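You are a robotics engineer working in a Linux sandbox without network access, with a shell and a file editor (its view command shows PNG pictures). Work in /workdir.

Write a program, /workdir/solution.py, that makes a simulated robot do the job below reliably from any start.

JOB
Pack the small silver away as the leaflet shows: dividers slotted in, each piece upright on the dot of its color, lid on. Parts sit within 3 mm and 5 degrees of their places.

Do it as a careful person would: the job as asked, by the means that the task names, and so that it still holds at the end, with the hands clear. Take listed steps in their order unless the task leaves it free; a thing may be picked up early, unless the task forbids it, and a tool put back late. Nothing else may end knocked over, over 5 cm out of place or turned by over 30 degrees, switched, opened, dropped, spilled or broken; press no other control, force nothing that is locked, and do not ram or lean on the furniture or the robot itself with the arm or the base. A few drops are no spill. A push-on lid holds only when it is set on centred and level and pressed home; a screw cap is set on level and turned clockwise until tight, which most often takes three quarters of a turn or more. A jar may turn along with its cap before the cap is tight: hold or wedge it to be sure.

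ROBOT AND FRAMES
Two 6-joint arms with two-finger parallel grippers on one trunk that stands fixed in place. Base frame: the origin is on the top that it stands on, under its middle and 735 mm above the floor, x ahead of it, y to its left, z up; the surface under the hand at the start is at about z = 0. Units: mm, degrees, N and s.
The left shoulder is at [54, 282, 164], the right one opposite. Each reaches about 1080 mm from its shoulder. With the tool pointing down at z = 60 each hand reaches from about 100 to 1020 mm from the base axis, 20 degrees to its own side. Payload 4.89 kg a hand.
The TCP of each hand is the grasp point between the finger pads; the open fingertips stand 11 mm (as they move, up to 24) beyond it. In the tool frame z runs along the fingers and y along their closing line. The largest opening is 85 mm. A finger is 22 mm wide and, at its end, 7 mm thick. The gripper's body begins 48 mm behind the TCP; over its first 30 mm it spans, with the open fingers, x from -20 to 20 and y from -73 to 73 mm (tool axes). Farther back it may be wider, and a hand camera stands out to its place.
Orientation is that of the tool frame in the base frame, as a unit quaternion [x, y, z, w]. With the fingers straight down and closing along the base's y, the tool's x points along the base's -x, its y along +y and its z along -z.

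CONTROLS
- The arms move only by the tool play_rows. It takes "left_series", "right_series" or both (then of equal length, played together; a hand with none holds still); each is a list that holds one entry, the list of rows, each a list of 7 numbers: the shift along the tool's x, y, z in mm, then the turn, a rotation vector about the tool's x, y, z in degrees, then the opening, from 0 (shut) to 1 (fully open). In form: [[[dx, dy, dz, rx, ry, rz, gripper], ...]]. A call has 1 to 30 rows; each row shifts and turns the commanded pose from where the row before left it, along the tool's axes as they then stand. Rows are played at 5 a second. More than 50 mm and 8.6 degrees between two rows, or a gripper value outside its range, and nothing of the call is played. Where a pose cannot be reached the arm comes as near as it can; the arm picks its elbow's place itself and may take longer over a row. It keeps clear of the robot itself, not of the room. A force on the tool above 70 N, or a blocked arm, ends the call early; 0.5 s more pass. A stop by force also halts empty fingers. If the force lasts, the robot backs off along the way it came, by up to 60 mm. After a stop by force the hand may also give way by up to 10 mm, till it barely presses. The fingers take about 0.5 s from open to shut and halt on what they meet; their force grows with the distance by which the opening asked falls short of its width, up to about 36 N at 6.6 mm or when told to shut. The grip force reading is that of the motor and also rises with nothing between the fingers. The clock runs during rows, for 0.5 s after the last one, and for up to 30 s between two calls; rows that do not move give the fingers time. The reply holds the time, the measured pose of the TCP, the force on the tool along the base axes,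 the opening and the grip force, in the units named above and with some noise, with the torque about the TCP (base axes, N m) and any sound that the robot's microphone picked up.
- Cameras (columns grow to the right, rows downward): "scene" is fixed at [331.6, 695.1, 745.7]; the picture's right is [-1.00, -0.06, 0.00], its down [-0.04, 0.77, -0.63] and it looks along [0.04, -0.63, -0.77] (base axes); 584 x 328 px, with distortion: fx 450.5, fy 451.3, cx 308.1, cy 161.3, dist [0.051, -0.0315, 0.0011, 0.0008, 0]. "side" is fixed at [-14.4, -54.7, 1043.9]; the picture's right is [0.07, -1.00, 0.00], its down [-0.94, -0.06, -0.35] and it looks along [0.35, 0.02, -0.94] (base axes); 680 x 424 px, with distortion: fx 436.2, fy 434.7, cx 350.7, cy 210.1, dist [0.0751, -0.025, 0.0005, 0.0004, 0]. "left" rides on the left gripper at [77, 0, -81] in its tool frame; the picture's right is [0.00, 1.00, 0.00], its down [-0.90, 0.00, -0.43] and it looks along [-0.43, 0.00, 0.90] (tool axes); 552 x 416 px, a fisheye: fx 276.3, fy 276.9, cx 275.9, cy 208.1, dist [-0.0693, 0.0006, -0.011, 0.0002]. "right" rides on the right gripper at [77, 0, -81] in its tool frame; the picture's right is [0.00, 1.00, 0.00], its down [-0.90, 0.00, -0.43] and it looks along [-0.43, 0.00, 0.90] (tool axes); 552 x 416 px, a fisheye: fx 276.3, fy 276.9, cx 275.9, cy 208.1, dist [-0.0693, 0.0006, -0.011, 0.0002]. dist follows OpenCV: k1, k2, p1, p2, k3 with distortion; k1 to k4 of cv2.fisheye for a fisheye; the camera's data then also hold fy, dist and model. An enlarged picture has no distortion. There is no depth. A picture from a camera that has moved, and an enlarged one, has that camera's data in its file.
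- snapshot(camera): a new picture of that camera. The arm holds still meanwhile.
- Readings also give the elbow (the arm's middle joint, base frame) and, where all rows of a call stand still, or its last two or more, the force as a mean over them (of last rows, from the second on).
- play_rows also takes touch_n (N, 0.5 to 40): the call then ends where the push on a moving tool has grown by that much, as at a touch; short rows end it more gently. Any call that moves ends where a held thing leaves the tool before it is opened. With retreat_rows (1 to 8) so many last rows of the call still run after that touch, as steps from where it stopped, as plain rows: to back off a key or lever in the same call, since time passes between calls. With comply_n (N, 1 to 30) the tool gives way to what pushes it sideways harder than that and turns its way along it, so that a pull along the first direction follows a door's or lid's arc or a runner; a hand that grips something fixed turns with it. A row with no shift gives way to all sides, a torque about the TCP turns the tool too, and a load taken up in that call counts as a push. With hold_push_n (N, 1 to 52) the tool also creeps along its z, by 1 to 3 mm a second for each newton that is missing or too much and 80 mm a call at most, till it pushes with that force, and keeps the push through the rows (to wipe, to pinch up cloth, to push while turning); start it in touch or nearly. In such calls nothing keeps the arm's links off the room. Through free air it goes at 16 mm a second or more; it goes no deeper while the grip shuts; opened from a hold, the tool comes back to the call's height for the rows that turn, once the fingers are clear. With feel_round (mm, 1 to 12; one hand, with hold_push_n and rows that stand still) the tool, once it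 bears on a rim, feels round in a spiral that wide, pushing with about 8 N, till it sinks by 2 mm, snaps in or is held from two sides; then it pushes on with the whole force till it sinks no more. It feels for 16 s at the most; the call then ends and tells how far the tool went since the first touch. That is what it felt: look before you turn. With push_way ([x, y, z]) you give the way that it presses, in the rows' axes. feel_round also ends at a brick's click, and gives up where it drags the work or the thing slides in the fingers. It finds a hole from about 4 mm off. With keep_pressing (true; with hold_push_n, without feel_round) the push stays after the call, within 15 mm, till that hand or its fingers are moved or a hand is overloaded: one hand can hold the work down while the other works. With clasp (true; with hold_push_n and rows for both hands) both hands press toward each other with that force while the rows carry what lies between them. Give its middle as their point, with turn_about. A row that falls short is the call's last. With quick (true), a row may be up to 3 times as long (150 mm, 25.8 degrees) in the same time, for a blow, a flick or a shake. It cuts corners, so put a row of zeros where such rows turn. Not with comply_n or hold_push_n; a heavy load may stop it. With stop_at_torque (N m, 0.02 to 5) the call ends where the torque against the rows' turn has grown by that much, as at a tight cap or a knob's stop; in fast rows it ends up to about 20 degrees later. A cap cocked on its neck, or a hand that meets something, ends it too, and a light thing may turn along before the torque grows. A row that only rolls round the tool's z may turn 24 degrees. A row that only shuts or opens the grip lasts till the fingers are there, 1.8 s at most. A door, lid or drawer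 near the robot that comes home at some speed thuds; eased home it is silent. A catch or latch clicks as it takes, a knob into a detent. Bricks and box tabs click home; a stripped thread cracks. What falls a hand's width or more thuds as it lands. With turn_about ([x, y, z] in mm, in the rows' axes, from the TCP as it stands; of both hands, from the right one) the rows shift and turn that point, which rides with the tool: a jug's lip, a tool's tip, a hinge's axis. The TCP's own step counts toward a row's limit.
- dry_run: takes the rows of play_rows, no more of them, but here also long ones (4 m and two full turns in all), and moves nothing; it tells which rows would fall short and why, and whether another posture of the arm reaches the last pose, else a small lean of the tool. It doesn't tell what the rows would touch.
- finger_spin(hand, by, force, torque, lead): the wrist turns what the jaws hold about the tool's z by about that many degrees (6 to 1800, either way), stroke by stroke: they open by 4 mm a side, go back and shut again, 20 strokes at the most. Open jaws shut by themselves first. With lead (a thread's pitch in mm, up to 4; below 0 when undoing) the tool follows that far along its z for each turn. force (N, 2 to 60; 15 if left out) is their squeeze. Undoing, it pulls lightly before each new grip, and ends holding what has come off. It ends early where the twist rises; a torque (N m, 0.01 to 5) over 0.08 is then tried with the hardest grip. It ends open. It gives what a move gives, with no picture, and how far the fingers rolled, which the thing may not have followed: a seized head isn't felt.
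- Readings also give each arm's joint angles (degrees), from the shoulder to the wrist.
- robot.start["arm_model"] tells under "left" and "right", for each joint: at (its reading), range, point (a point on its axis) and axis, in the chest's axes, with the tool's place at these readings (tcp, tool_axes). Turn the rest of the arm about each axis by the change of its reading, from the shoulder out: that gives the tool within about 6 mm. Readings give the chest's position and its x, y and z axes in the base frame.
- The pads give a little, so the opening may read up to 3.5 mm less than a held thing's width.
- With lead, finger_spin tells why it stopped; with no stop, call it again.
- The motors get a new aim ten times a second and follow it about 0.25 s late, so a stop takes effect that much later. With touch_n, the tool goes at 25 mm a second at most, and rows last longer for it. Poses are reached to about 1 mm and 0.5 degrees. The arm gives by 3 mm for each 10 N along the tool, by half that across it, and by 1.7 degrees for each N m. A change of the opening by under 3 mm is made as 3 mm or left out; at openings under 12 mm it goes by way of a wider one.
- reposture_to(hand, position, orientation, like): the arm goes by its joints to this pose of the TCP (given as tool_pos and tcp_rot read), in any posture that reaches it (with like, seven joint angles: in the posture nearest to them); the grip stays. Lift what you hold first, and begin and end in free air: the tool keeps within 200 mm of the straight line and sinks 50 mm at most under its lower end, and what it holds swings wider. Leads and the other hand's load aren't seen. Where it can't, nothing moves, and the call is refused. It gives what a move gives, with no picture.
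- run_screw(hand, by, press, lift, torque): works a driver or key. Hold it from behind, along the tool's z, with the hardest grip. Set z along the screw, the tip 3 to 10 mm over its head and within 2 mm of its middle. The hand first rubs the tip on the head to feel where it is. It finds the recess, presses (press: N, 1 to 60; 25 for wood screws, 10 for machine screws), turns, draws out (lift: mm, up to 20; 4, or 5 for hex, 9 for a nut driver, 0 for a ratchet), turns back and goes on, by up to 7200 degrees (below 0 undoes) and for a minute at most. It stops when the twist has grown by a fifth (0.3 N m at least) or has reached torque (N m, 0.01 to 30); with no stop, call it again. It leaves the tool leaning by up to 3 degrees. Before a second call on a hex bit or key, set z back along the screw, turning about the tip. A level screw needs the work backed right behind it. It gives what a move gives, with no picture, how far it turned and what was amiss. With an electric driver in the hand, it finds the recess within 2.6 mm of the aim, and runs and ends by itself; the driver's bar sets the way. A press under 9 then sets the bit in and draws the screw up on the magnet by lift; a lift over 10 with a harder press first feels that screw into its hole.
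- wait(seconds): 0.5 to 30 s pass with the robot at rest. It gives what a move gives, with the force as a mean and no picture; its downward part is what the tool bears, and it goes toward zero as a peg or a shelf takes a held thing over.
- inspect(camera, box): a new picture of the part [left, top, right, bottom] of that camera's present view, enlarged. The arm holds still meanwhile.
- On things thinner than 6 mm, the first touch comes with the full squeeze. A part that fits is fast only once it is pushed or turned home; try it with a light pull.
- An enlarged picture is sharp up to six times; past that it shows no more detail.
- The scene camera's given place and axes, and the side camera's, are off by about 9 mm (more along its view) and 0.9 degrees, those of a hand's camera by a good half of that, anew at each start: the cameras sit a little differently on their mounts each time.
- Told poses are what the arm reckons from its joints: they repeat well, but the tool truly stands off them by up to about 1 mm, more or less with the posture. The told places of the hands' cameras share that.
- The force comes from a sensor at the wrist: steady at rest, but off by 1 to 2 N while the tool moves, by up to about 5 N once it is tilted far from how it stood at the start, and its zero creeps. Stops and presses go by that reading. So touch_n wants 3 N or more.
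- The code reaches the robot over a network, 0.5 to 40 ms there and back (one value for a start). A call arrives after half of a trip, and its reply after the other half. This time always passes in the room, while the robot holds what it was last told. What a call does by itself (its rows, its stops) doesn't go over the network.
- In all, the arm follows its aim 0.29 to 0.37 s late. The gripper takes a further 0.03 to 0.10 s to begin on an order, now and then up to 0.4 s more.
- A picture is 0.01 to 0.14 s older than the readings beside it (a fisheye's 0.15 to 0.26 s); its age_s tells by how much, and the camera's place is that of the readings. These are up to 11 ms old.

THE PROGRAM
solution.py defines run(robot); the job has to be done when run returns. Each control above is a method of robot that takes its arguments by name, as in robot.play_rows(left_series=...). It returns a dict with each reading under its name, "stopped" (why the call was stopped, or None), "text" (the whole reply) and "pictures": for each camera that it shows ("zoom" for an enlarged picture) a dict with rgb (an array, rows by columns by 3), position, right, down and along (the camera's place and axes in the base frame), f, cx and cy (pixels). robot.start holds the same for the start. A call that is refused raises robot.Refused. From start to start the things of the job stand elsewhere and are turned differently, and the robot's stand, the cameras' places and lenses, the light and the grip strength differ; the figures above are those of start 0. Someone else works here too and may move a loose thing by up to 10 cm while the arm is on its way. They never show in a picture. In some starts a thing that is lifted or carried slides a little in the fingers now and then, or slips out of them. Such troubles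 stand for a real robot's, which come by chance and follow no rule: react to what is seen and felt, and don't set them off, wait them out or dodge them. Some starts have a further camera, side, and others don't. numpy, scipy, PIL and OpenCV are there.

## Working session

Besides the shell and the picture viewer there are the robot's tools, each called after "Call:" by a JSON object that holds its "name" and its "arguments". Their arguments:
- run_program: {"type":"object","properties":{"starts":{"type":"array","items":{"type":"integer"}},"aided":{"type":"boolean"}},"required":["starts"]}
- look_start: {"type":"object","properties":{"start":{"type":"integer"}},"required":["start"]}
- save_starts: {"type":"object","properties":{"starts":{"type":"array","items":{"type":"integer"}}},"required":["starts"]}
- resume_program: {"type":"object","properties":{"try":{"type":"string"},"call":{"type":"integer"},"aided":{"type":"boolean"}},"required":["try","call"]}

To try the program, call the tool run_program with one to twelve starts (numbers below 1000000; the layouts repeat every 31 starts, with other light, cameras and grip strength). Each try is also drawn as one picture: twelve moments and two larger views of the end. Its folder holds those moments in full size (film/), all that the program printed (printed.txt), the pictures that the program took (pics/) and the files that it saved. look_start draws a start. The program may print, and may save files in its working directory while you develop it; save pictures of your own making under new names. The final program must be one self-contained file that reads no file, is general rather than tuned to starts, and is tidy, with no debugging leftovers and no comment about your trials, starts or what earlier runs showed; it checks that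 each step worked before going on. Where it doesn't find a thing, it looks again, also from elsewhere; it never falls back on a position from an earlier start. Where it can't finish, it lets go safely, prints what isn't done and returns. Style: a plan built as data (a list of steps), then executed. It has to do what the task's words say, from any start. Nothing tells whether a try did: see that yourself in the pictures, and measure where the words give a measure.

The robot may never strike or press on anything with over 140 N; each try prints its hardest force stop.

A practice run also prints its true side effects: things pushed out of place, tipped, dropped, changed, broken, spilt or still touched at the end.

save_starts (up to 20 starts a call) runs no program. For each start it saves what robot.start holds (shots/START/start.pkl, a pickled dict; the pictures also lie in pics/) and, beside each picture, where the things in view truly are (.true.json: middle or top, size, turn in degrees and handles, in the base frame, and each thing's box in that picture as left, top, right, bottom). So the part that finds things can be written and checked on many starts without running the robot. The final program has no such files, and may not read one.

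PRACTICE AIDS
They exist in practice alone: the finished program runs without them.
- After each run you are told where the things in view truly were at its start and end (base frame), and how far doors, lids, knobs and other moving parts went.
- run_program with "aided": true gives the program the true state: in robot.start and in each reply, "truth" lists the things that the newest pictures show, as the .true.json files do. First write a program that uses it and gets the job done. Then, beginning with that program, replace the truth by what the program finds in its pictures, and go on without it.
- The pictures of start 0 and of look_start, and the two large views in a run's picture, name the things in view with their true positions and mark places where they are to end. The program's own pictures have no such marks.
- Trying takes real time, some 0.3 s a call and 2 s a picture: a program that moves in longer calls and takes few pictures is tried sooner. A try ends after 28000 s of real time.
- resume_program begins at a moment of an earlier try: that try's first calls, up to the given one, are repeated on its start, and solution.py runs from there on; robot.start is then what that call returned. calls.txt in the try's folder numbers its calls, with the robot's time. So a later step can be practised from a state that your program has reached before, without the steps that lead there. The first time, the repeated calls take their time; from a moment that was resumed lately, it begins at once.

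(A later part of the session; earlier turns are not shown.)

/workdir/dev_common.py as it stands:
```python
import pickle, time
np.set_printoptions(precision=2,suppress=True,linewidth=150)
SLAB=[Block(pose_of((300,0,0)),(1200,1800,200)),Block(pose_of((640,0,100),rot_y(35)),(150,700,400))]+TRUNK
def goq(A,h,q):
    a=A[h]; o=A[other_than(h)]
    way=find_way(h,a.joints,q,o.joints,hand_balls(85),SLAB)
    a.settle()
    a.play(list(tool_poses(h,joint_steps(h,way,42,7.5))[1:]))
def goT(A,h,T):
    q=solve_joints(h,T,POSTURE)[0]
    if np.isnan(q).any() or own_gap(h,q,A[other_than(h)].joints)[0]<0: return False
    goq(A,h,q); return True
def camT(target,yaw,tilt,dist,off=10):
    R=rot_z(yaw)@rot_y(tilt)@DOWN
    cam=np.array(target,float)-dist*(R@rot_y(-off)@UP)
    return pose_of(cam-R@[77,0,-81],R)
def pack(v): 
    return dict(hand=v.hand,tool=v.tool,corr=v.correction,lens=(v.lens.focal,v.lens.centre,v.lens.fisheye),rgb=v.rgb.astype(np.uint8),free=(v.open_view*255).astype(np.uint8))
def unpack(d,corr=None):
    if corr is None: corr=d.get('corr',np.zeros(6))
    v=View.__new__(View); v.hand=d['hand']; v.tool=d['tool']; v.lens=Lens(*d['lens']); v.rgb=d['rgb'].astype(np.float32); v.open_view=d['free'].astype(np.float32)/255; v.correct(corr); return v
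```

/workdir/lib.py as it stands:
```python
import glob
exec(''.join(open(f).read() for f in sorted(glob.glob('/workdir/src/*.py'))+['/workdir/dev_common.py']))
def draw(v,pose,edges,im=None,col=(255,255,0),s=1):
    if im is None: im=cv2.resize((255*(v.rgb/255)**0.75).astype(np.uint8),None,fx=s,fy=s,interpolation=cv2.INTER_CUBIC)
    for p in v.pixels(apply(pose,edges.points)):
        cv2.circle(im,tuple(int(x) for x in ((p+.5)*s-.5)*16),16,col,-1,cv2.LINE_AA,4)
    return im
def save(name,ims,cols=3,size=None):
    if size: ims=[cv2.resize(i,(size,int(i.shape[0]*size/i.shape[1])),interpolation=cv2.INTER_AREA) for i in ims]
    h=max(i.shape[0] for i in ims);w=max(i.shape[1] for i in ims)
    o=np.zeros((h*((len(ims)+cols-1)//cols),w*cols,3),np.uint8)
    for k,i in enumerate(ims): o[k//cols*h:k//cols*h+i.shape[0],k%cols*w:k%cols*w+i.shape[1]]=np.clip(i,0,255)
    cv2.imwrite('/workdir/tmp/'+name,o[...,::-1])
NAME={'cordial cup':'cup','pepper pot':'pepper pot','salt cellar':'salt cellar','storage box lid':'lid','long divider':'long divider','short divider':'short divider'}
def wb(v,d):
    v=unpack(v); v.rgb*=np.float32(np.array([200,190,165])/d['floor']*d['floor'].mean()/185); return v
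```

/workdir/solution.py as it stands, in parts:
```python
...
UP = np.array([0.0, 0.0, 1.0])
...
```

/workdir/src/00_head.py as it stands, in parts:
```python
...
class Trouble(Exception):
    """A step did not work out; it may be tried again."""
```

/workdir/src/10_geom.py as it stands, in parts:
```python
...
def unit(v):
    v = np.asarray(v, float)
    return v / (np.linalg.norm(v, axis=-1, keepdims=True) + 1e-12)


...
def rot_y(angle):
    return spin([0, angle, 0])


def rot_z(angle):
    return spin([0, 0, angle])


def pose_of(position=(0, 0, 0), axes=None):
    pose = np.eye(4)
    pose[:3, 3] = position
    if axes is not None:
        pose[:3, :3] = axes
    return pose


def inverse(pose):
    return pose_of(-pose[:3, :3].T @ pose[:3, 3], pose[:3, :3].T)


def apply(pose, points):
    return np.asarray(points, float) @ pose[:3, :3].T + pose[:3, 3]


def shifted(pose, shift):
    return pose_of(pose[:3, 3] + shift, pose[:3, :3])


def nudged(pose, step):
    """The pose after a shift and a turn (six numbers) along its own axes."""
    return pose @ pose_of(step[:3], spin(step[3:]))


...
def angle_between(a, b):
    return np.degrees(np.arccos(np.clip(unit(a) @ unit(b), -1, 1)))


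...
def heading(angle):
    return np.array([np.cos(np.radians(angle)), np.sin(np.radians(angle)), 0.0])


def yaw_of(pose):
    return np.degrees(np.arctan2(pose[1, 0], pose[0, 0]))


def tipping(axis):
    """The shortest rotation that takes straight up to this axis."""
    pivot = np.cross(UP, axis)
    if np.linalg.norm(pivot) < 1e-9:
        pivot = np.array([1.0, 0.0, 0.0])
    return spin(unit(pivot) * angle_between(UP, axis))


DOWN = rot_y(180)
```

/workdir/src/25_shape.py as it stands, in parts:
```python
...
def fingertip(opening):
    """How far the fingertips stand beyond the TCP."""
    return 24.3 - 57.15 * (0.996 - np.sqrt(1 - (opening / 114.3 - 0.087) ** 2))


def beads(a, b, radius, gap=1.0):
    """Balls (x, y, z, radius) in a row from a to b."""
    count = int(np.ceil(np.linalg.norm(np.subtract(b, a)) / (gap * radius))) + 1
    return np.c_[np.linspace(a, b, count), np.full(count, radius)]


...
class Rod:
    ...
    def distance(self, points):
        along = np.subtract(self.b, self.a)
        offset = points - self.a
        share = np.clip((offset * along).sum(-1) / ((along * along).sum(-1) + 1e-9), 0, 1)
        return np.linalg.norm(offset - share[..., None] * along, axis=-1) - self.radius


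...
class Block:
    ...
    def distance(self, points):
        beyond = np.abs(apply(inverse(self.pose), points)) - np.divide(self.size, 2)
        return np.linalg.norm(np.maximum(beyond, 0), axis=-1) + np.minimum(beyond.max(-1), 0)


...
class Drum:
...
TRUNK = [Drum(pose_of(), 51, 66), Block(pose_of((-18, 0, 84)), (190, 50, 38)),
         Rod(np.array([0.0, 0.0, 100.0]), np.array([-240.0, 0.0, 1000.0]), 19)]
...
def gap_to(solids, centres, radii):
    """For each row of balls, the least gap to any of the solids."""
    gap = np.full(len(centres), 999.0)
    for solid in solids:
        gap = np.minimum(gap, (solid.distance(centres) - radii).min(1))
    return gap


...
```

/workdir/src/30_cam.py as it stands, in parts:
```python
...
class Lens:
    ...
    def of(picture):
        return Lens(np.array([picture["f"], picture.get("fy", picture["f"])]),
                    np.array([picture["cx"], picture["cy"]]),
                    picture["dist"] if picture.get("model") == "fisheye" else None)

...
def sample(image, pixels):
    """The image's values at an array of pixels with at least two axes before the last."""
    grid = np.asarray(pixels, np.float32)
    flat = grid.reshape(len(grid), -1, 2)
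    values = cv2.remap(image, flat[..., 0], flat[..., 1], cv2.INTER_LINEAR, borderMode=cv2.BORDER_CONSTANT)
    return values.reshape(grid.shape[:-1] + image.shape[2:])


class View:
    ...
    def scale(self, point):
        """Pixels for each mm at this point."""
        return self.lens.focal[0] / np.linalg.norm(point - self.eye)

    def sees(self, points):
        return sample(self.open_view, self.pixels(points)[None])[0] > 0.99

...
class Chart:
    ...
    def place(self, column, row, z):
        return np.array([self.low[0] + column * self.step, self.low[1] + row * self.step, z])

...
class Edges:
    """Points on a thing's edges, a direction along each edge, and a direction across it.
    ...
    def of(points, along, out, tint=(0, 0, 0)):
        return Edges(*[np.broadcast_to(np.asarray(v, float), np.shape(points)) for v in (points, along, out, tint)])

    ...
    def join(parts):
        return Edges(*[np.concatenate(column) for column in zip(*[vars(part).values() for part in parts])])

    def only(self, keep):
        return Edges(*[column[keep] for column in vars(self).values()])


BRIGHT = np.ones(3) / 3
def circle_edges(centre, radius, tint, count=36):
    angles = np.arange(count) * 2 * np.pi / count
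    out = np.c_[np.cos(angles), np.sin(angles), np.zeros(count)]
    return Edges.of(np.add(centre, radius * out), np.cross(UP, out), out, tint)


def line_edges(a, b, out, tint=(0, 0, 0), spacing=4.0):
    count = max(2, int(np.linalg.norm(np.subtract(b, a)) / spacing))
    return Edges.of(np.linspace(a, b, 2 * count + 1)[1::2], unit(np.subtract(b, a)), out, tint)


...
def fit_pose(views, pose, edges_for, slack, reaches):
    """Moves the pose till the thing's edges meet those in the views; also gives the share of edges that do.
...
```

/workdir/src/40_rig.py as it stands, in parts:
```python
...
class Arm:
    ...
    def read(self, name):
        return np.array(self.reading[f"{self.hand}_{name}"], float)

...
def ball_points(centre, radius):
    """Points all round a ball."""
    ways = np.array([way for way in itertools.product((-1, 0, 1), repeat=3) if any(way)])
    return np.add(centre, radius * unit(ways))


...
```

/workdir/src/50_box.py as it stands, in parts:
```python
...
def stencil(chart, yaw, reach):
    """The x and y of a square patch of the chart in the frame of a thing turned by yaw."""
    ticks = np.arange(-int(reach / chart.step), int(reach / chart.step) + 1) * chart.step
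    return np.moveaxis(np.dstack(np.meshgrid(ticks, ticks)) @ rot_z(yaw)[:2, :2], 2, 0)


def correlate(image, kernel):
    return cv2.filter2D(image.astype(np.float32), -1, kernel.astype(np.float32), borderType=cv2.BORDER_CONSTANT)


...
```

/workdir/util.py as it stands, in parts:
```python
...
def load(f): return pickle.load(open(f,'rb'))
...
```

View /workdir/tmp/a.png

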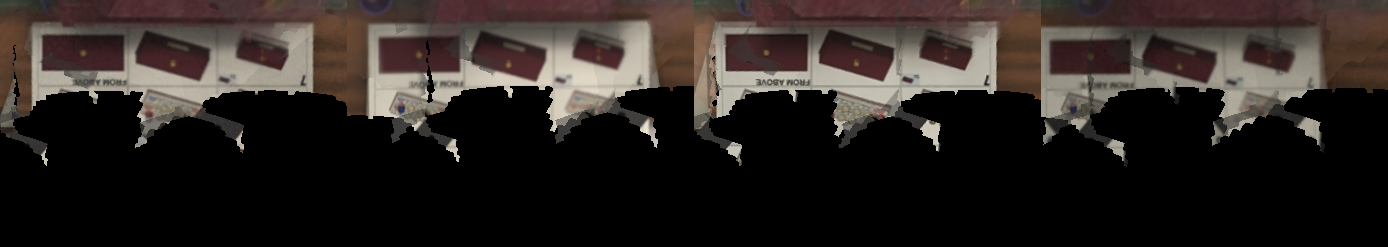

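View /workdir/tmp/b.png

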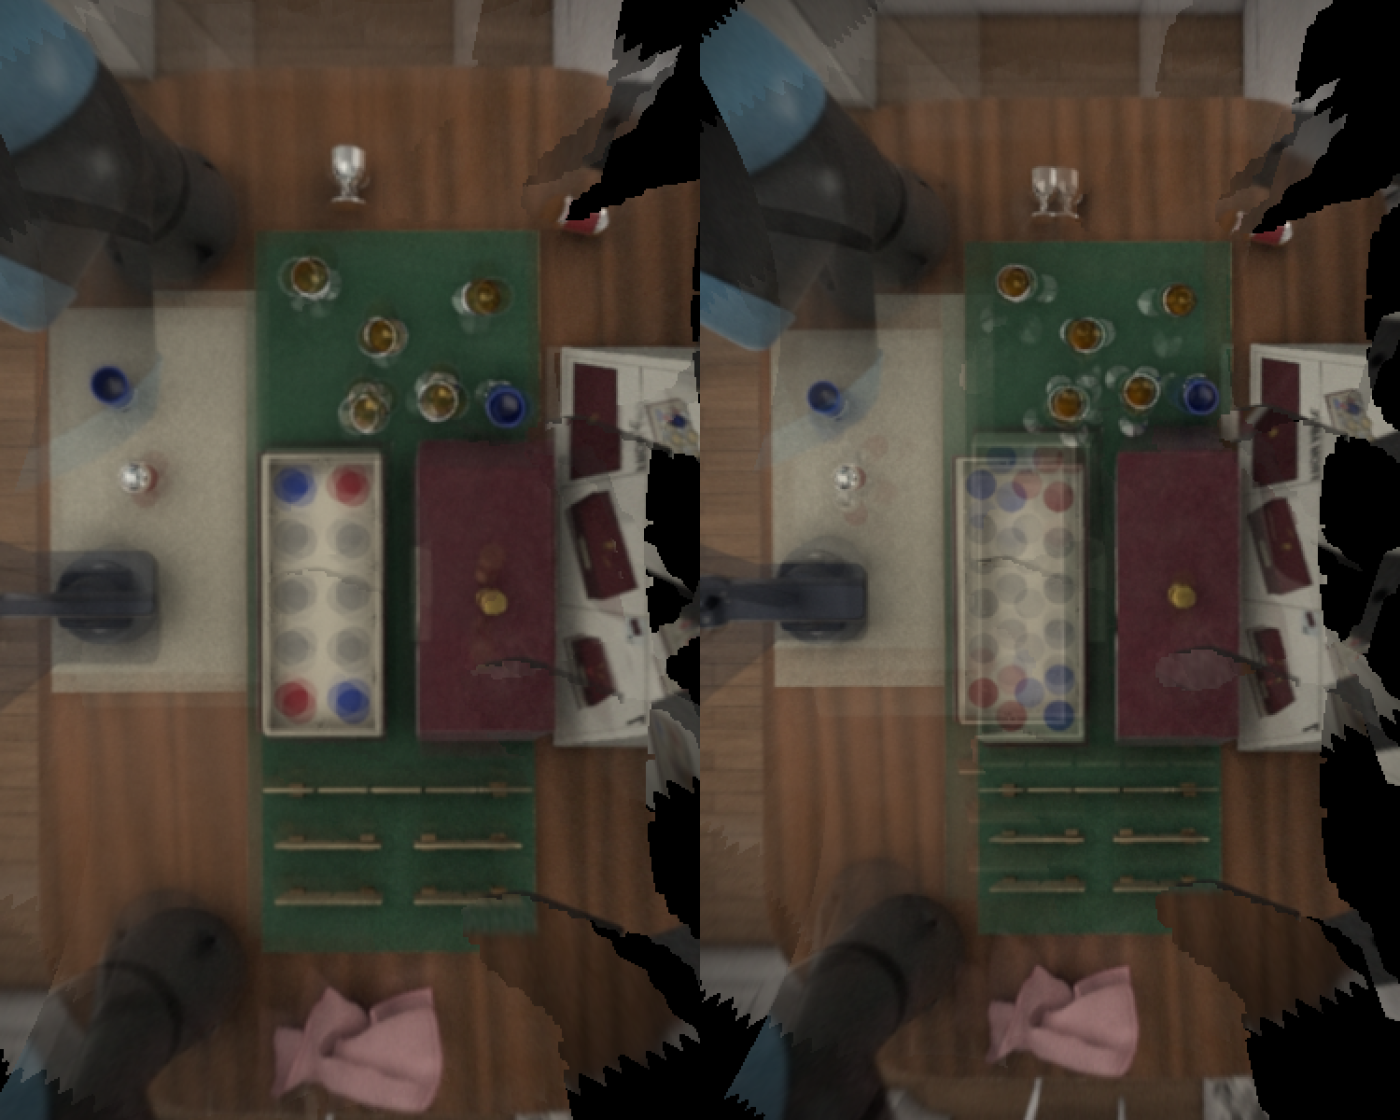

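```bash
cd /workdir && cat > src/55_models.py <<'E'
# ---------------------------------------------------------------- the things
# A thing's frame lies at its middle, with z up when it stands as it should.

GOLD, RED, BLUE, GREEN = np.array([(0.2, 0.4, -1), (0.7, -1, 0), (-0.5, -0.5, 1), (-1, 0.9, 0)])
PLAIN = np.zeros(3)


def tinge(rgb, tint):
    return (rgb @ tint / (rgb.mean(-1) + 15)).astype(np.float32)


def paint(rgb, tint):
    """From 0 to 1, how surely these colours have the tint."""
    return np.clip((tinge(rgb, tint) - 0.08) / 0.2, 0, 1)


def thinned(edges, eye):
    """Leaves out the points that this eye sees close beside earlier ones."""
    rays = unit(eye - edges.points)
    crowded = cdist(rays, rays) * np.linalg.norm(eye - edges.points, axis=1) < 1.9
    keep = np.zeros(len(rays), bool)
    for k, near in enumerate(crowded):
        keep[k] = not (near & keep).any()
    return edges.only(keep)


@dataclass
class Grasp:
    """The tool's pose in the thing's frame, the width between the pads, and the slant against the thing's axis."""
    tool: np.ndarray
    width: float
    slant: float

    @staticmethod
    def at(contact, depth, width, yaw, slant):
        axes = rot_z(yaw) @ rot_y(slant) @ DOWN
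        return Grasp(pose_of(contact + (depth - fingertip(width)) * axes[:, 2], axes), width, abs(slant))


class Turned:
    """A round piece: a profile of (radius, height), a painted band, and rings where its look changes.

    A ring is (radius, height, outward and upward part of the way in which the tint falls, tint)."""
    TIP_HEIGHT = 35

    def __init__(self, profile, tint, band, rings, grip_height):
        profile = np.array(profile, float)
        self.tint, self.radius, self.height = tint, *profile.max(0)
        self.profile, self.band = profile - (0, self.height / 2), np.subtract(band, self.height / 2)
        self.rings = Edges.join([self.ring(*ring) for ring in rings])
        stretches = [np.linspace(a, b, 2 + int(np.linalg.norm(b - a) / 2.5))
                     for a, b in zip(self.profile, self.profile[1:])]
        section = np.concatenate([np.c_[s, np.tile(unit(s[-1] - s[0])[::-1] * (1, -1), (len(s), 1))] for s in stretches])
        radius, z, outward, upward = (column[:, None, None] for column in section.T)
        around = np.array([heading(angle) for angle in range(0, 361, 8)])
        self.skin = np.concatenate([radius * around + z * UP, outward * around + upward * UP], 2)
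        self.balls = np.concatenate([beads(*[(self.radius - 4) * way + s * (self.height / 2 - 4) * UP for s in (-1, 1)], 5, 3)
                                     for way in around[::5]])
        contact = (grip_height - self.height / 2) * UP
        self.grasps = [Grasp.at(contact, grip_height - self.TIP_HEIGHT if abs(slant) < 20 else 8,
                                2 * self.radius_at(contact[2]), yaw, slant)
                       for yaw in range(0, 360, 15) for slant in range(-135, 136, 15)]

    def ring(self, radius, z, outward, upward, tint):
        edges = circle_edges((0, 0, z - self.height / 2), radius, tint, 45)
        return Edges.of(edges.points, edges.along, unit(outward * edges.out + upward * UP), tint)

    def radius_at(self, z):
        return np.interp(z, self.profile[1:-1, 1], self.profile[1:-1, 0], left=0, right=0)

    def solids(self, pose):
        return [Drum(nudged(pose, (0, 0, -self.height / 2, 0, 0, 0)), self.radius, self.height)]

    def edges(self, eye):
        """The edges that show from this eye, which is given in the thing's frame."""
        facing = ((eye - self.skin[..., :3]) * self.skin[..., 3:]).sum(2)
        found = []
        for skin, level in ((self.skin, facing), (self.skin.swapaxes(0, 1), facing.T)):
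            crossed = level[1:] * level[:-1] < 0
            share = (level[:-1][crossed] / (level[:-1] - level[1:])[crossed])[:, None]
            found.append(skin[:-1][crossed] * (1 - share) + skin[1:][crossed] * share)
        points, normals = np.split(np.concatenate(found), 2, 1)
        painted = (points[:, 2:] >= self.band[0]) & (points[:, 2:] <= self.band[1])
        outline = Edges.of(points, unit(np.cross(normals, eye - points)), unit(normals), painted * self.tint)
        edges = Edges.join([self.rings, outline])
        sight = edges.points[:, None] + np.arange(1.0, 62, 1.5)[:, None] * unit(eye - edges.points)[:, None]
        clear = np.hypot(sight[..., 0], sight[..., 1]) > self.radius_at(sight[..., 2]) - 0.25
        return thinned(edges.only(clear.all(1)), eye)

    def lowest(self, axes):
        """How far the thing reaches below its middle when it is turned like this."""
        return np.max(self.profile[:, 0] * np.hypot(axes[2, 0], axes[2, 1]) - self.profile[:, 1] * axes[2, 2])


class Slab:
    """A flat-sided thing with its length along x."""

    def __init__(self, size, tint, grasps, notches=()):
        self.size, self.height, self.tint, self.grasps = np.array(size, float), size[2], tint, grasps
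        self.radius = np.linalg.norm(self.size) / 2
        self.sides, balls, axes = [], [], np.eye(3)
        for (i, j), a, b in itertools.product(((2, 1), (2, 0), (0, 1)), (1, -1), (1, -1)):
            first, second, along = a * axes[i], b * axes[j], axes[3 - i - j]
            middle, length = (first + second) * self.size / 2, self.size @ along
            half = along * max(length / 2 - 2, 0.5)
            edges = line_edges(middle - half, middle + half, first + second, tint, max(2.5, length / 40))
            plain = [all(abs(x - notch) > 6 for notch in notches) for x in edges.points[:, 0]]
            self.sides.append((first, second, edges.only(np.array(plain))))
            balls.append(beads(middle - half, middle + half, 2, 10))
        self.balls = np.concatenate(balls)

    def solids(self, pose):
        return [Block(pose, self.size)]

    def edges(self, eye):
        creases, outline = [], []
        for first, second, edges in self.sides:
            shown = [(eye - edges.points[0]) @ face > 0 for face in (first, second)]
            if shown[0] != shown[1]:
                outline.append(edges)
            elif shown[0] and first[2] > 0:
                creases.append(Edges.of(edges.points, edges.along, second - first, BRIGHT))
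        return thinned(Edges.join(creases + outline), eye)

    def lowest(self, axes):
        return np.abs(axes[2]) @ self.size / 2


class Lid(Slab):
    KNOB_RADIUS, KNOB_HEIGHT = 11.0, 20.0

    def __init__(self, size):
        self.knob = (size[2] / 2 + self.KNOB_HEIGHT) * UP
        super().__init__(size, RED, [Grasp.at(self.knob - 4 * UP, 12, 2 * self.KNOB_RADIUS, yaw, 0) for yaw in (90, -90)])

    def solids(self, pose):
        return super().solids(pose) + [Drum(pose @ pose_of(self.height / 2 * UP), self.KNOB_RADIUS, self.KNOB_HEIGHT)]


def divider(length, grip_places, notches):
    grasps = [Grasp.at(np.array([x, 0, 5]), 9, 3, yaw, slant) for x in grip_places for yaw in (0, 180) for slant in (0, -15, 15)]
    return Slab((length, 3, 30), BRIGHT, grasps, notches)


MODELS = {
    "long divider": divider(288, [0], (-87, -29, 29, 87)),
    "short divider": divider(114, [-18, 18], [0]),
    "cup": Turned([(0, 0), (18, 0), (18, 2.2), (8, 6), (3.6, 10), (5.2, 15.5), (3.4, 20.5), (5, 22.5), (11, 26),
                   (14.8, 30), (17, 35), (18.3, 42), (19, 50), (19, 56), (0, 56)], GOLD, (99, 99),
                  [(18, 56, 1, 0, GOLD), (19, 56, 1, 1, PLAIN), (18, 2.2, 1, 1, PLAIN)], 50),
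    "pepper pot": Turned([(0, 0), (19, 0), (19, 3), (16.3, 6), (15, 41.5), (16, 42), (16, 45.5), (13.6, 51), (9, 54.4),
                          (4, 55.8), (0, 56)], RED, (6.5, 41),
                         [(16.3, 6, 0.3, -1, RED), (16, 42, -0.3, 1, RED), (19, 3, 1, 1, PLAIN)], 43),
    "salt cellar": Turned([(0, 0), (18, 0), (18, 2.5), (9, 8), (11, 12), (19, 17), (20, 19), (20, 26), (19.5, 26.2),
                           (19.5, 47), (0, 47)], BLUE, (26.1, 47.5),
                          [(17, 47, 1, 0, PLAIN), (20, 26, 0.3, -1, BLUE), (18, 2.5, 1, 1, PLAIN)], 40),
    "lid": Lid((306, 132, 68)),
}
PIECES = ("cup", "pepper pot", "salt cellar")


def clear_sight(eye, points, solids):
    """Which points no solid hides from the eye; only the first stretch of each sight line is tested."""
    sight = points[:, None] + np.arange(3.0, 150, 2.5)[:, None] * unit(eye - points)[:, None]
    return gap_to(solids, sight, 0) > 0


def fit_model(model, views, pose, slack, reaches, solids=()):
    near = [solid for solid in solids if solid.distance(pose[:3, 3]) < model.radius + 70]

    def edges_for(view, now):
        edges = model.edges(apply(inverse(now), view.eye))
        return edges.only(clear_sight(view.eye, apply(now, edges.points), near))

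    return fit_pose(views, pose, edges_for, slack, reaches)


E
cat > src/57_find.py <<'E'
# ---------------------------------------------------------------- finding things on the table

class Patch:
    """The surroundings of a place as one view shows them, with their edges brought out."""
    STEP, REACH = 0.7, 130

    def __init__(self, view, centre, tint):
        self.eye, self.range, self.ray = view.eye, np.linalg.norm(centre - view.eye), unit(centre - view.eye)
        self.axes = tipping(self.ray)[:, :2]
        ticks = np.arange(-self.REACH, self.REACH + 1) * self.STEP
        pixels = view.pixels(centre + np.dstack(np.meshgrid(ticks, ticks)) @ self.axes.T)
        rgb = sample(cv2.GaussianBlur(view.rgb, (0, 0), max(0.4, 0.35 * view.scale(centre))), pixels)
        self.shown = cv2.erode((sample(view.open_view, pixels) > 0.99).astype(np.float32), np.ones((5, 5)))
        xx, xy, yy = edge_moments(rgb)
        self.grain = self.blurred(np.dstack([xx - yy, 2 * xy]) / (xx + yy + 0.003)[..., None])
        self.slope = self.blurred(-4 * np.dstack(gradient(paint(rgb, tint))))

    def blurred(self, image):
        return cv2.GaussianBlur(image * self.shown[..., None], (0, 0), 0.9 / self.STEP).reshape(-1, 2)

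    def cells(self, points):
        offsets = points - self.eye
        return (offsets @ self.axes) * self.range / (offsets @ self.ray)[..., None] / self.STEP

    def support(self, pose, edges, shifts):
        """How well the picture bears out these edges of a thing, for each shift of its pose."""
        points = apply(pose, edges.points)
        cells = self.cells(points)
        normals = unit(self.cells(points + edges.along @ pose[:3, :3].T) - cells)[:, ::-1] * (1, -1)
        normals *= np.sign(((self.cells(points + edges.out @ pose[:3, :3].T) - cells) * normals).sum(1))[:, None]
        moves = self.cells(pose[:3, 3] + shifts) - self.cells(pose[:3, 3])
        row = (1, 2 * self.REACH + 1)
        where = ((np.round(cells) + self.REACH) @ row).astype(int) + (np.round(moves) @ row).astype(int)[:, None]
        doubled = np.c_[normals[:, 0] ** 2 - normals[:, 1] ** 2, 2 * normals.prod(1)]
        tinted = edges.tint.any(1)
        return (np.tensordot(self.grain.take(where, 0, mode="clip"), doubled, 2)
                + np.tensordot(self.slope.take(where[:, tinted], 0, mode="clip"), normals[tinted], 2)
                - 0.12 * self.shown.take(where, mode="clip") @ (1 + 3 * tinted)) / 100


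def gradient(image):
    return [cv2.Sobel(image, cv2.CV_32F, *order, scale=1 / 8) for order in ((1, 0), (0, 1))]


def edge_moments(rgb):
    dx, dy = gradient(np.log(rgb + 15))
    return (dx * dx).sum(2), (dx * dy).sum(2), (dy * dy).sum(2)


@functools.lru_cache(maxsize=None)
def usual_edges(model, slant, distance):
    return model.edges(distance * rot_y(slant) @ UP)


def attitudes(*tilts):
    return [rot_z(yaw) @ rot_y(tilt) for tilt, step in tilts for yaw in range(0, 360, step)]


RESTING = attitudes((0, 360), (17, 45), (90, 10))
TUMBLED = RESTING + attitudes((32, 20), (48, 15), (62, 15), (76, 15), (105, 15), (125, 20), (150, 30), (180, 360))


def search_pose(model, views, near, levels, turns=RESTING, reach=24):
    """Tries a piece in these attitudes round a place, on supports of these heights; gives (score, pose)."""
    patches = [Patch(view, np.array([*near[:2], np.mean(levels) + 25]), model.tint) for view in views]
    ticks = np.arange(-reach, reach + 1, 2.0)
    shifts = np.array([(x, y, 0) for x in ticks for y in ticks if np.hypot(x, y) <= reach])
    best = (-np.inf, None)
    for axes, level in itertools.product(turns, levels):
        pose = pose_of((*near[:2], level + model.lowest(axes)), axes)
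        scores = 0
        for patch in patches:
            eye = apply(inverse(pose), patch.eye)
            edges = usual_edges(model, 4 * round(angle_between(eye, UP) / 4), 40 * round(patch.range / 40))
            facing = nudged(pose, (0, 0, 0, 0, 0, np.degrees(np.arctan2(eye[1], eye[0]))))
            scores = scores + patch.support(facing, edges, shifts) / len(patches)
        if scores.max() > best[0]:
            best = (scores.max(), shifted(pose, shifts[scores.argmax()]))
    return best


def blend(views, z, feature):
    """A feature of the pictures laid out on the table at this height, and where it is known; steep views count most."""
    total, weights, places = 0, 0, TABLE.places(z)
    for view in views:
        pixels = view.pixels(places)
        weight = (sample(view.open_view, pixels) > 0.99) * unit(view.eye - places)[..., 2] ** 8
        total, weights = total + weight * sample(feature(view), pixels), weights + weight
    return (total / (weights + 1e-6)).astype(np.float32), weights > 0.03


def busyness(view):
    """High where edges of several directions meet."""
    xx, xy, yy = edge_moments(cv2.GaussianBlur(view.rgb, (0, 0), 1.0))
    weight = cv2.erode(view.open_view, np.ones((5, 5))) / (xx + yy + 0.006)
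    xx, xy, yy = (cv2.GaussianBlur(v * weight, (0, 0), 7) for v in (xx, xy, yy))
    return xx + yy - np.hypot(xx - yy, 2 * xy)


def peaks(score, least, spacing):
    """Rows and columns of the local maxima, the highest first."""
    tops = np.argwhere((score > least) & (score == ndimage.maximum_filter(score, int(2 * spacing / TABLE.step))))
    return tops[np.argsort(-score[tuple(tops.T)])]


def best_views(views, place, count):
    """The steepest views that show a place."""
    showing = [view for view in views if view.sees(ball_points(place, 25)).mean() > 0.75]
    return sorted(showing, key=lambda view: unit(place - view.eye)[2])[:count]


def hunches(kind, views):
    """Places where a piece of this kind may be, by its paint or, for a lying cup, by its many edges."""
    z = {"cup": 58, "pepper pot": 26, "salt cellar": 42}[kind]
    painted, known = blend(views, z, lambda view: paint(view.rgb, MODELS[kind].tint))
    tops = list(peaks(cv2.GaussianBlur(painted * known, (0, 0), 8 / TABLE.step), 0.05, 22))
    if kind == "cup":
        tops += list(peaks(np.multiply(*blend(views, 24, busyness)), 0.17, 22))
    return [TABLE.place(column, row, 30) for row, column in tops]


def spot_oblongs(level, known, z, size, yaws, least):
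    """Poses of the upright rectangles of this size that stand out in a chart, the clearest first."""
    length, width = size
    best, turn = np.full(level.shape, -np.inf), np.zeros(level.shape)
    for yaw in yaws:
        x, y = np.abs(stencil(TABLE, yaw, np.hypot(length, width) / 2 + 14))

        def zone(grow_x, grow_y):
            return np.clip((length / 2 + grow_x - x) / 2 + 0.5, 0, 1) * np.clip((width / 2 + grow_y - y) / 2 + 0.5, 0, 1)

        zones = ((1, zone(0, 0) - zone(-12, -12)), (-0.7, zone(0, 8) - zone(0, 2)), (-0.3, zone(10, 0) - zone(1, 0)))
        score = correlate(np.where(known, level, level[known].mean()), sum(w * area / area.sum() for w, area in zones))
        best, turn = np.maximum(best, score), np.where(score > best, yaw, turn)
    return [pose_of(TABLE.place(column, row, z), rot_z(turn[row, column])) for row, column in peaks(best, least, 20)]


def lightness(view):
    return np.log(view.rgb[..., :2].mean(2) + 15)


def spot_mat(views):
    """The green mat as a block, and a chart of how far each place on it lies from anything that is not mat."""
    green = np.multiply(*blend(views, MAT_Z, lambda view: tinge(view.rgb, GREEN))) > 0.17
    green = ndimage.binary_opening(green, iterations=3)
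    labels, count = ndimage.label(green)
    wide = np.isin(labels, [k + 1 for k in range(count) if (labels == k + 1).sum() * TABLE.step ** 2 > 4000])
    if not wide.any():
        raise Trouble("the mat is not in sight")
    middle, size, yaw = cv2.minAreaRect(TABLE.places(0)[wide][:, :2].astype(np.float32))
    block = Block(pose_of((*middle, 0), rot_z(yaw)), (size[0] + 6, size[1] + 6, 2 * MAT_Z))
    return block, ndimage.distance_transform_edt(wide) * TABLE.step


def spot_leaflet(views, box):
    """The leaflet on its stand behind the box, as solids."""
    white, known = blend(views, 6, lambda view: np.log(view.rgb.min(2) + 15))
    known &= TABLE.places(0)[..., 0] > box[0, 3] + 120
    for foot in spot_oblongs(white, known, 0, (420, 8), np.arange(70, 111, 1.0), 0.15):
        frame = foot @ pose_of((0, 10, 0), rot_z(-90))
        return [Block(frame @ pose_of(axes=rot_y(26)) @ pose_of((25, 0, 140)), (50, 430, 330)),
                Block(frame @ pose_of((140, 0, 75)), (150, 430, 150))]
    raise Trouble("the leaflet is not in sight")


E
cat > e8.py <<'E'
exec(open('lib.py').read())
ims=[]
for s in (3,6,10,12,15,29):
    d=pickle.load(open(f'data/d{s}.pkl','rb')); box=d['box']
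    vs=[wb(v,d) for v,_ in d['survey']]
    t0=time.time()
    mat,bare=spot_mat(vs); print(s,box[:3,3],'mat',mat.pose[:3,3],yaw_of(mat.pose),mat.size)
    L=spot_leaflet(vs,box); print('leaflet',L[1].pose[:3,3]-(140,0,75),yaw_of(L[1].pose),'%.1f'%(time.time()-t0))
    out=[Block(box,(140,310,400))]+L+TRUNK
    for kind,z,feat,yaws,least in (('lid',76,lambda v:tinge(v.rgb,RED),np.arange(-180,0,2.),.2),('long divider',38,lightness,np.arange(-90,90,1.5),.15),('short divider',38,lightness,np.arange(-90,90,3.),.15)):
        m=MODELS[kind]; t0=time.time()
        c=spot_oblongs(*blend(vs,z,feat),z-m.height/2,m.size[:2],yaws,least)
        c=[p for p in c if min(o.distance(p[:3,3]) for o in out)>5]; print(kind,len(c),'%.1f'%(time.time()-t0))
        for p in c[:{'lid':2,'long divider':3,'short divider':7}[kind]]:
            use=best_views(vs,p[:3,3],3)
            if not use: continue
            q,share=fit_model(m,use,p,(6,6,0,0,0,3),(4,2.5,1.5))
            print('    ',p[:3,3],yaw_of(p).round(1),q[:3,3],yaw_of(q).round(2),'%.2f'%share)
E
python e8.py
```

```text
3 [235.09  47.32  20.3 ] mat [314.  45.   0.] 89.99999999999999 (796.0, 318.0, 16.0)
leaflet [-116. -430.    0.] 0.0 2.0
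lid 4 2.7
     [402.  46.  42.] -90.0 [404.39  46.49  42.  ] -90.23 0.38
     [402. 100.  42.] -90.0 [403.29  95.29  42.  ] -90.71 0.19
long divider 241 3.0
     [ 494. -638.   23.] 0.0 [ 493.99 -641.2    23.  ] -0.08 0.16
     [ 32. 556.  23.] 0.0 [ 24.58 558.42  23.  ] 0.3 0.16
short divider 254 1.8
     [-54. 556.  23.] 0.0 [-54.45 567.57  23.  ] 8.9 0.09
     [242. 556.  23.] 3.0 [242.56 552.46  23.  ] 17.14 0.23
6 [235.84 -52.98  20.15] mat [316. -54.   0.] 89.99999999999999 (798.0, 318.0, 16.0)
leaflet [-116.  348.    0.] 0.0 2.0
lid 2 2.6
     [402. -54.  42.] -90.0 [401.75 -53.95  42.  ] -89.61 0.37
     [402.  68.  42.] -90.0 [402.24  69.25  42.  ] -89.67 0.14
long divider 215 2.6
     [ 494. -638.   23.] 0.0 [ 494.07 -639.59   23.  ] 2.56 0.11
     [494. 556.  23.] 0.0 [489.66 540.43  23.  ] -1.83 0.31
     [  34. -638.   23.] 0.0 [  27.74 -624.4    23.  ] -13.55 0.10
short divider 179 1.5
     [ -54. -638.   23.] 0.0 [ -38.18 -617.44   23.  ] 0.1 0.10
     [-108. -584.   23.] -90.0 [ -96.02 -572.     23.  ] -72.68 0.09
     [ 636. -188.   23.] -90.0 [ 644.41 -187.99   23.  ] -89.27 0.19
10 [235.45  47.09  20.38] mat [315.87  46.07   0.  ] 89.81867980957031 (798.4201049804688, 319.80853271484375, 16.0)
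leaflet [624. 348.   0.] 0.0 1.4
lid 3 1.6
     [402.  46.  42.] -90.0 [405.14  47.31  42.  ] -90.1 0.37
     [402. 102.  42.] -90.0 [403.55  96.55  42.  ] -89.41 0.23
long divider 223 1.9
     [ 494. -638.   23.] 0.0 [ 494.01 -639.03   23.  ] 0.26 0.20
     [  34. -638.   23.] 0.0 [  34.01 -638.34   23.  ] -0.42 0.09
     [ 32. 556.  23.] 0.0 [ 32.35 552.85  23.  ] -1.53 0.05
short divider 291 1.1
     [ -54. -638.   23.] 0.0 [ -54.02 -640.69   23.  ] 6.49 0.02
     [-54. 556.  23.] 0.0 [-54.89 568.79  23.  ] 19.69 0.10
     [-108. -584.   23.] -90.0 [-104.07 -573.91   23.  ] -87.63 0.09
12 [235.15  46.76  19.82] mat [315.  45.   0.] 89.99999999999999 (796.0, 316.0, 16.0)
leaflet [-116.  348.    0.] 0.0 1.2
lid 4 1.6
     [402.  46.  42.] -90.0 [400.66  46.78  42.  ] -90.02 0.38
     [402. 100.  42.] -90.0 [401.13  94.9   42.  ] -89.5 0.25
long divider 230 2.8
     [ 494. -638.   23.] 0.0 [ 493.99 -637.63   23.  ] -0.04 0.08
     [  34. -638.   23.] 0.0 [  26.08 -637.77   23.  ] 0.87 0.08
short divider 200 1.7
     [ -54. -638.   23.] 0.0 [ -54.01 -636.02   23.  ] 0.02 0.01
     [-108. -584.   23.] -90.0 [-108.52 -571.55   23.  ] -87.77 0.09
     [242. 556.  23.] 3.0 [240.73 551.57  23.  ] 17.18 0.28
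15 [235.02  47.28  20.05] mat [315.  45.   0.] 0.0 (320.0, 796.0, 16.0)
leaflet [-116. -430.    0.] 0.0 1.8
lid 3 2.1
     [402.  46.  42.] -90.0 [402.    46.22  42.  ] -90.62 0.36
     [402. 100.  42.] -90.0 [401.71  94.43  42.  ] -90.44 0.22
long divider 253 2.9
     [ 494. -638.   23.] 0.0 [ 494.01 -639.19   23.  ] 0.21 0.17
     [ 34. 556.  23.] 0.0 [ 34.82 558.42  23.  ] -2.85 0.04
short divider 316 1.8
     [-54. 556.  23.] 0.0 [-70.18 578.77  23.  ] 0.65 0.12
     [-108.  216.   23.] -90.0 [-113.12  217.12   23.  ] -90.93 0.09
29 [234.9   -3.21  20.34] mat [314.  -5.   0.] 0.0 (317.99993896484375, 795.9998779296875, 16.0)
leaflet [624. 348.   0.] 0.0 1.7
lid 4 2.0
     [402.  -4.  42.] -90.0 [401.25  -2.95  42.  ] -89.25 0.32
     [402.  58.  42.] -90.0 [400.39  53.57  42.  ] -90.14 0.16
long divider 207 2.9
     [ 494. -638.   23.] 0.0 [ 493.79 -620.8    23.  ] 5.96 0.10
     [ 34. 556.  23.] 0.0 [ 36.36 555.05  23.  ] -0.73 0.16
short divider 218 1.5
     [ -54. -638.   23.] 0.0 [ -54.01 -641.71   23.  ] -0.43 0.01
     [-108. -584.   23.] -90.0 [-108. -584.   23.] -90.0 0.00
     [-54. 556.  23.] 0.0 [-52.3  557.02  23.  ] 17.98 0.17
```

```bash
cd /workdir && python - <<'E'
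s=open('src/57_find.py').read()
a=s.index('def spot_oblongs'); b=s.index('def lightness')
s=s[:a]+'''def spot_oblongs(level, known, z, size, yaws, least):
    """Poses of the rectangles of this size that stand out from a chart on all sides, the clearest first."""
    level = np.where(known, level, level[known].mean()).astype(np.float32)
    length, width = (2 * int(side / TABLE.step / 2) + 1 for side in size)
    side = int(np.hypot(*level.shape))
    best, turn = np.full(level.shape, -np.inf), np.zeros(level.shape)
    for yaw in yaws:
        warp = cv2.getRotationMatrix2D((level.shape[1] / 2, level.shape[0] / 2), float(yaw), 1)
        warp[:, 2] += (side - np.array(level.shape[::-1])) / 2
        turned = cv2.warpAffine(level, warp, (side, side), borderMode=cv2.BORDER_REPLICATE)

        def either(box, offset, axis):
            means = cv2.blur(turned, box)
            return np.roll(means, offset, axis), np.roll(means, -offset, axis)

        inside = np.min([cv2.blur(turned, (length // 3, width)), *either((length // 3, width), length // 3, 1)], 0)
        flanks = np.maximum(*either((length, 3), width // 2 + 3, 0))
        ends = np.maximum(*either((3, width), length // 2 + 2, 1))
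        score = inside - 0.7 * flanks - 0.3 * ends
        score = cv2.warpAffine(score, warp, level.shape[::-1], flags=cv2.WARP_INVERSE_MAP | cv2.INTER_LINEAR) * known
        best, turn = np.maximum(best, score), np.where(score > best, yaw, turn)
    return [pose_of(TABLE.place(column, row, z), rot_z(turn[row, column])) for row, column in peaks(best, least, 20)]


'''+s[b:]
open('src/57_find.py','w').write(s)
E
python e8.py; python - <<'E'
exec(open('/workdir/lib.py').read())
d=pickle.load(open(f'/workdir/data/d10.pkl','rb')); box=d['box']
vs=[wb(v,d) for v in d['cal']]+[wb(d['survey'][k][0],d) for k in (0,1,2)]
m=MODELS['lid']; p=pose_of((403,47,42),rot_z(-90))
save('a.png',[draw(v,p,m.edges(apply(inverse(p),v.eye))) for v in vs],3)
E
```

```text
3 [235.09  47.32  20.3 ] mat [314.  45.   0.] 89.99999999999999 (796.0, 318.0, 16.0)
leaflet [491.98 -54.27   0.  ] -0.9999999999999846 1.5
lid 1 1.9
     [400.  46.  42.] -90.0 [400.97  46.46  42.  ] -90.34 0.38
long divider 7 2.1
     [322. 316.  23.] 0.0 [327.06 316.87  23.  ] -0.26 0.25
     [276. 316.  23.] 0.0 [272.52 317.07  23.  ] -0.31 0.27
     [314. 256.  23.] 0.0 [314.97 257.18  23.  ] -0.19 0.37
short divider 14 1.0
     [240. 316.  23.] 0.0 [240.16 317.24  23.  ] -0.27 0.42
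     [240. 376.  23.] 0.0 [240.62 377.32  23.  ] -0.2 0.41
     [286. 256.  23.] 0.0 [288.47 256.98  23.  ] -0.13 0.38
     [384. 316.  23.] 0.0 [384.61 317.2   23.  ] 1.06 0.33
     [228. 256.  23.] 0.0 [227.19 257.11  23.  ] -0.29 0.44
     [254. 256.  23.] -3.0 [258.64 257.36  23.  ] -0.7 0.33
     [344. 256.  23.] 0.0 [344.39 256.78  23.  ] 0.01 0.37
6 [235.84 -52.98  20.15] mat [316. -54.   0.] 89.99999999999999 (798.0, 318.0, 16.0)
leaflet [581.29 -85.59   0.  ] -5.999999999999987 1.1
lid 1 1.5
     [406. -54.  42.] -88.0 [401.7  -53.86  42.  ] -89.63 0.38
long divider 12 1.9
     [314. 156.  23.] 0.0 [315.57 155.32  23.  ] -0.18 0.40
     [322. 276.  23.] 0.0 [327.85 277.24  23.  ] -0.16 0.26
     [322. 216.  23.] 0.0 [326.61 216.13  23.  ] 0.11 0.37
short divider 18 1.1
     [240. 276.  23.] 0.0 [241.46 277.48  23.  ] -0.14 0.42
     [390. 276.  23.] 0.0 [391.34 277.19  23.  ] -0.12 0.40
     [390. 216.  23.] 0.0 [390.55 216.73  23.  ] -0.54 0.47
     [240. 216.  23.] 0.0 [239.89 217.15  23.  ] -0.22 0.42
     [342. 156.  23.] 0.0 [344.67 154.94  23.  ] -0.74 0.36
     [286. 156.  23.] 0.0 [283.75 155.54  23.  ] -0.3 0.23
     [402. 156.  23.] 0.0 [402.61 154.55  23.  ] 0.67 0.37
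10 [235.45  47.09  20.38] mat [315.87  46.07   0.  ] 89.81867980957031 (798.4201049804688, 319.80853271484375, 16.0)
leaflet [575.51  36.67  -0.  ] -4.99999999999998 1.2
lid 1 2.0
     [402.  46.  42.] -92.0 [405.13  47.3   42.  ] -90.13 0.37
long divider 13 1.7
     [314. 256.  23.] 0.0 [315.12 257.06  23.  ] 0.09 0.47
     [ 586. -198.   23.] -18.0 [ 584.07 -199.96   23.  ] -19.13 0.21
     [276. 256.  23.] 0.0 [273.09 257.07  23.  ] 0.0 0.30
short divider 18 0.9
     [402. 256.  23.] 0.0 [403.23 257.56  23.  ] 0.64 0.47
     [352. 256.  23.] 3.0 [349.93 257.05  23.  ] 0.15 0.44
     [284. 256.  23.] 0.0 [287.64 256.94  23.  ] 0.04 0.36
     [226. 256.  23.] 0.0 [228.19 256.88  23.  ] 0.02 0.50
     [240. 316.  23.] 0.0 [239.93 317.12  23.  ] 0.07 0.61
     [240. 376.  23.] 0.0 [240.01 377.21  23.  ] -0.06 0.56
     [388. 314.  23.] -6.0 [390.21 317.29  23.  ] 0.62 0.52
12 [235.15  46.76  19.82] mat [315.  45.   0.] 89.99999999999999 (796.0, 316.0, 16.0)
leaflet [576.4   18.34   0.  ] 9.000000000000014 1.1
lid 1 1.5
     [402.  46.  42.] -90.0 [400.66  46.78  42.  ] -90.02 0.38
long divider 8 1.7
     [314. 256.  23.] 0.0 [314.82 256.95  23.  ] -0.1 0.28
     [560. -36.  23.] 88.5 [563.02 -36.06  23.  ] 86.23 0.16
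     [278. 256.  23.] 0.0 [275.49 256.98  23.  ] -0.1 0.21
short divider 11 0.9
     [344. 256.  23.] 0.0 [345.47 256.82  23.  ] -0.12 0.32
     [390. 316.  23.] 0.0 [390.08 318.59  23.  ] 2.39 0.32
     [402. 256.  23.] 0.0 [403.52 256.84  23.  ] 0.13 0.32
     [240. 374.  23.] 0.0 [240.18 377.08  23.  ] -0.1 0.40
     [292. 256.  23.] -3.0 [287.83 256.9   23.  ] -0.13 0.23
     [224. 256.  23.] 0.0 [225.61 257.24  23.  ] -0.35 0.35
     [240. 316.  23.] 0.0 [239.62 317.21  23.  ] -0.13 0.39
15 [235.02  47.28  20.05] mat [315.  45.   0.] 0.0 (320.0, 796.0, 16.0)
leaflet [583.29 108.41   0.  ] -5.999999999999987 1.3
lid 1 1.8
     [402.  46.  42.] -90.0 [402.    46.22  42.  ] -90.62 0.36
long divider 12 1.9
     [376. 256.  23.] 0.0 [374.51 256.44  23.  ] -0.27 0.28
     [314. 256.  23.] 0.0 [314.83 256.72  23.  ] -0.26 0.31
     [270. 256.  23.] 0.0 [269.01 257.    23.  ] -0.32 0.24
short divider 16 1.1
     [284. 256.  23.] 0.0 [289.28 256.9   23.  ] -0.16 0.28
     [342. 256.  23.] 0.0 [346.26 256.57  23.  ] -0.31 0.33
     [404. 256.  23.] 0.0 [404.44 256.34  23.  ] -0.13 0.34
     [240. 316.  23.] 0.0 [240.72 316.62  23.  ] -0.43 0.42
     [228. 256.  23.] 0.0 [226.57 256.49  23.  ] 0.54 0.41
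     [240. 374.  23.] 0.0 [241.39 376.46  23.  ] 0.03 0.46
     [392. 314.  23.] -3.0 [391.26 316.74  23.  ] 0.86 0.37
29 [234.9   -3.21  20.34] mat [314.  -5.   0.] 0.0 (317.99993896484375, 795.9998779296875, 16.0)
leaflet [583.92 -60.54   0.  ] -1.999999999999994 1.2
lid 1 1.6
     [404.  -6.  42.] -90.0 [404.71  -2.99  42.  ] -90.36 0.34
long divider 10 1.6
     [576. -28.  23.] 82.5 [580.74 -33.87  23.  ] 84.51 0.13
     [320. 266.  23.] 0.0 [324.74 267.09  23.  ] -0.23 0.35
     [312. 206.  23.] 0.0 [315.12 204.65  23.  ] -0.14 0.36
short divider 15 0.9
     [284. 206.  23.] 0.0 [283.44 206.86  23.  ] 0.15 0.32
     [238. 266.  23.] 0.0 [240.13 267.34  23.  ] -0.03 0.45
     [390. 266.  23.] 0.0 [390.99 266.83  23.  ] -0.18 0.46
     [342. 206.  23.] 0.0 [343.24 206.84  23.  ] -0.16 0.34
     [224. 206.  23.] 0.0 [226.25 206.97  23.  ] -0.23 0.38
     [ 568. -150.   23.] -42.0 [ 566.1  -151.24   23.  ] -40.84 0.19
     [402. 206.  23.] 0.0 [404.53 205.7   23.  ] -1.8 0.35
```

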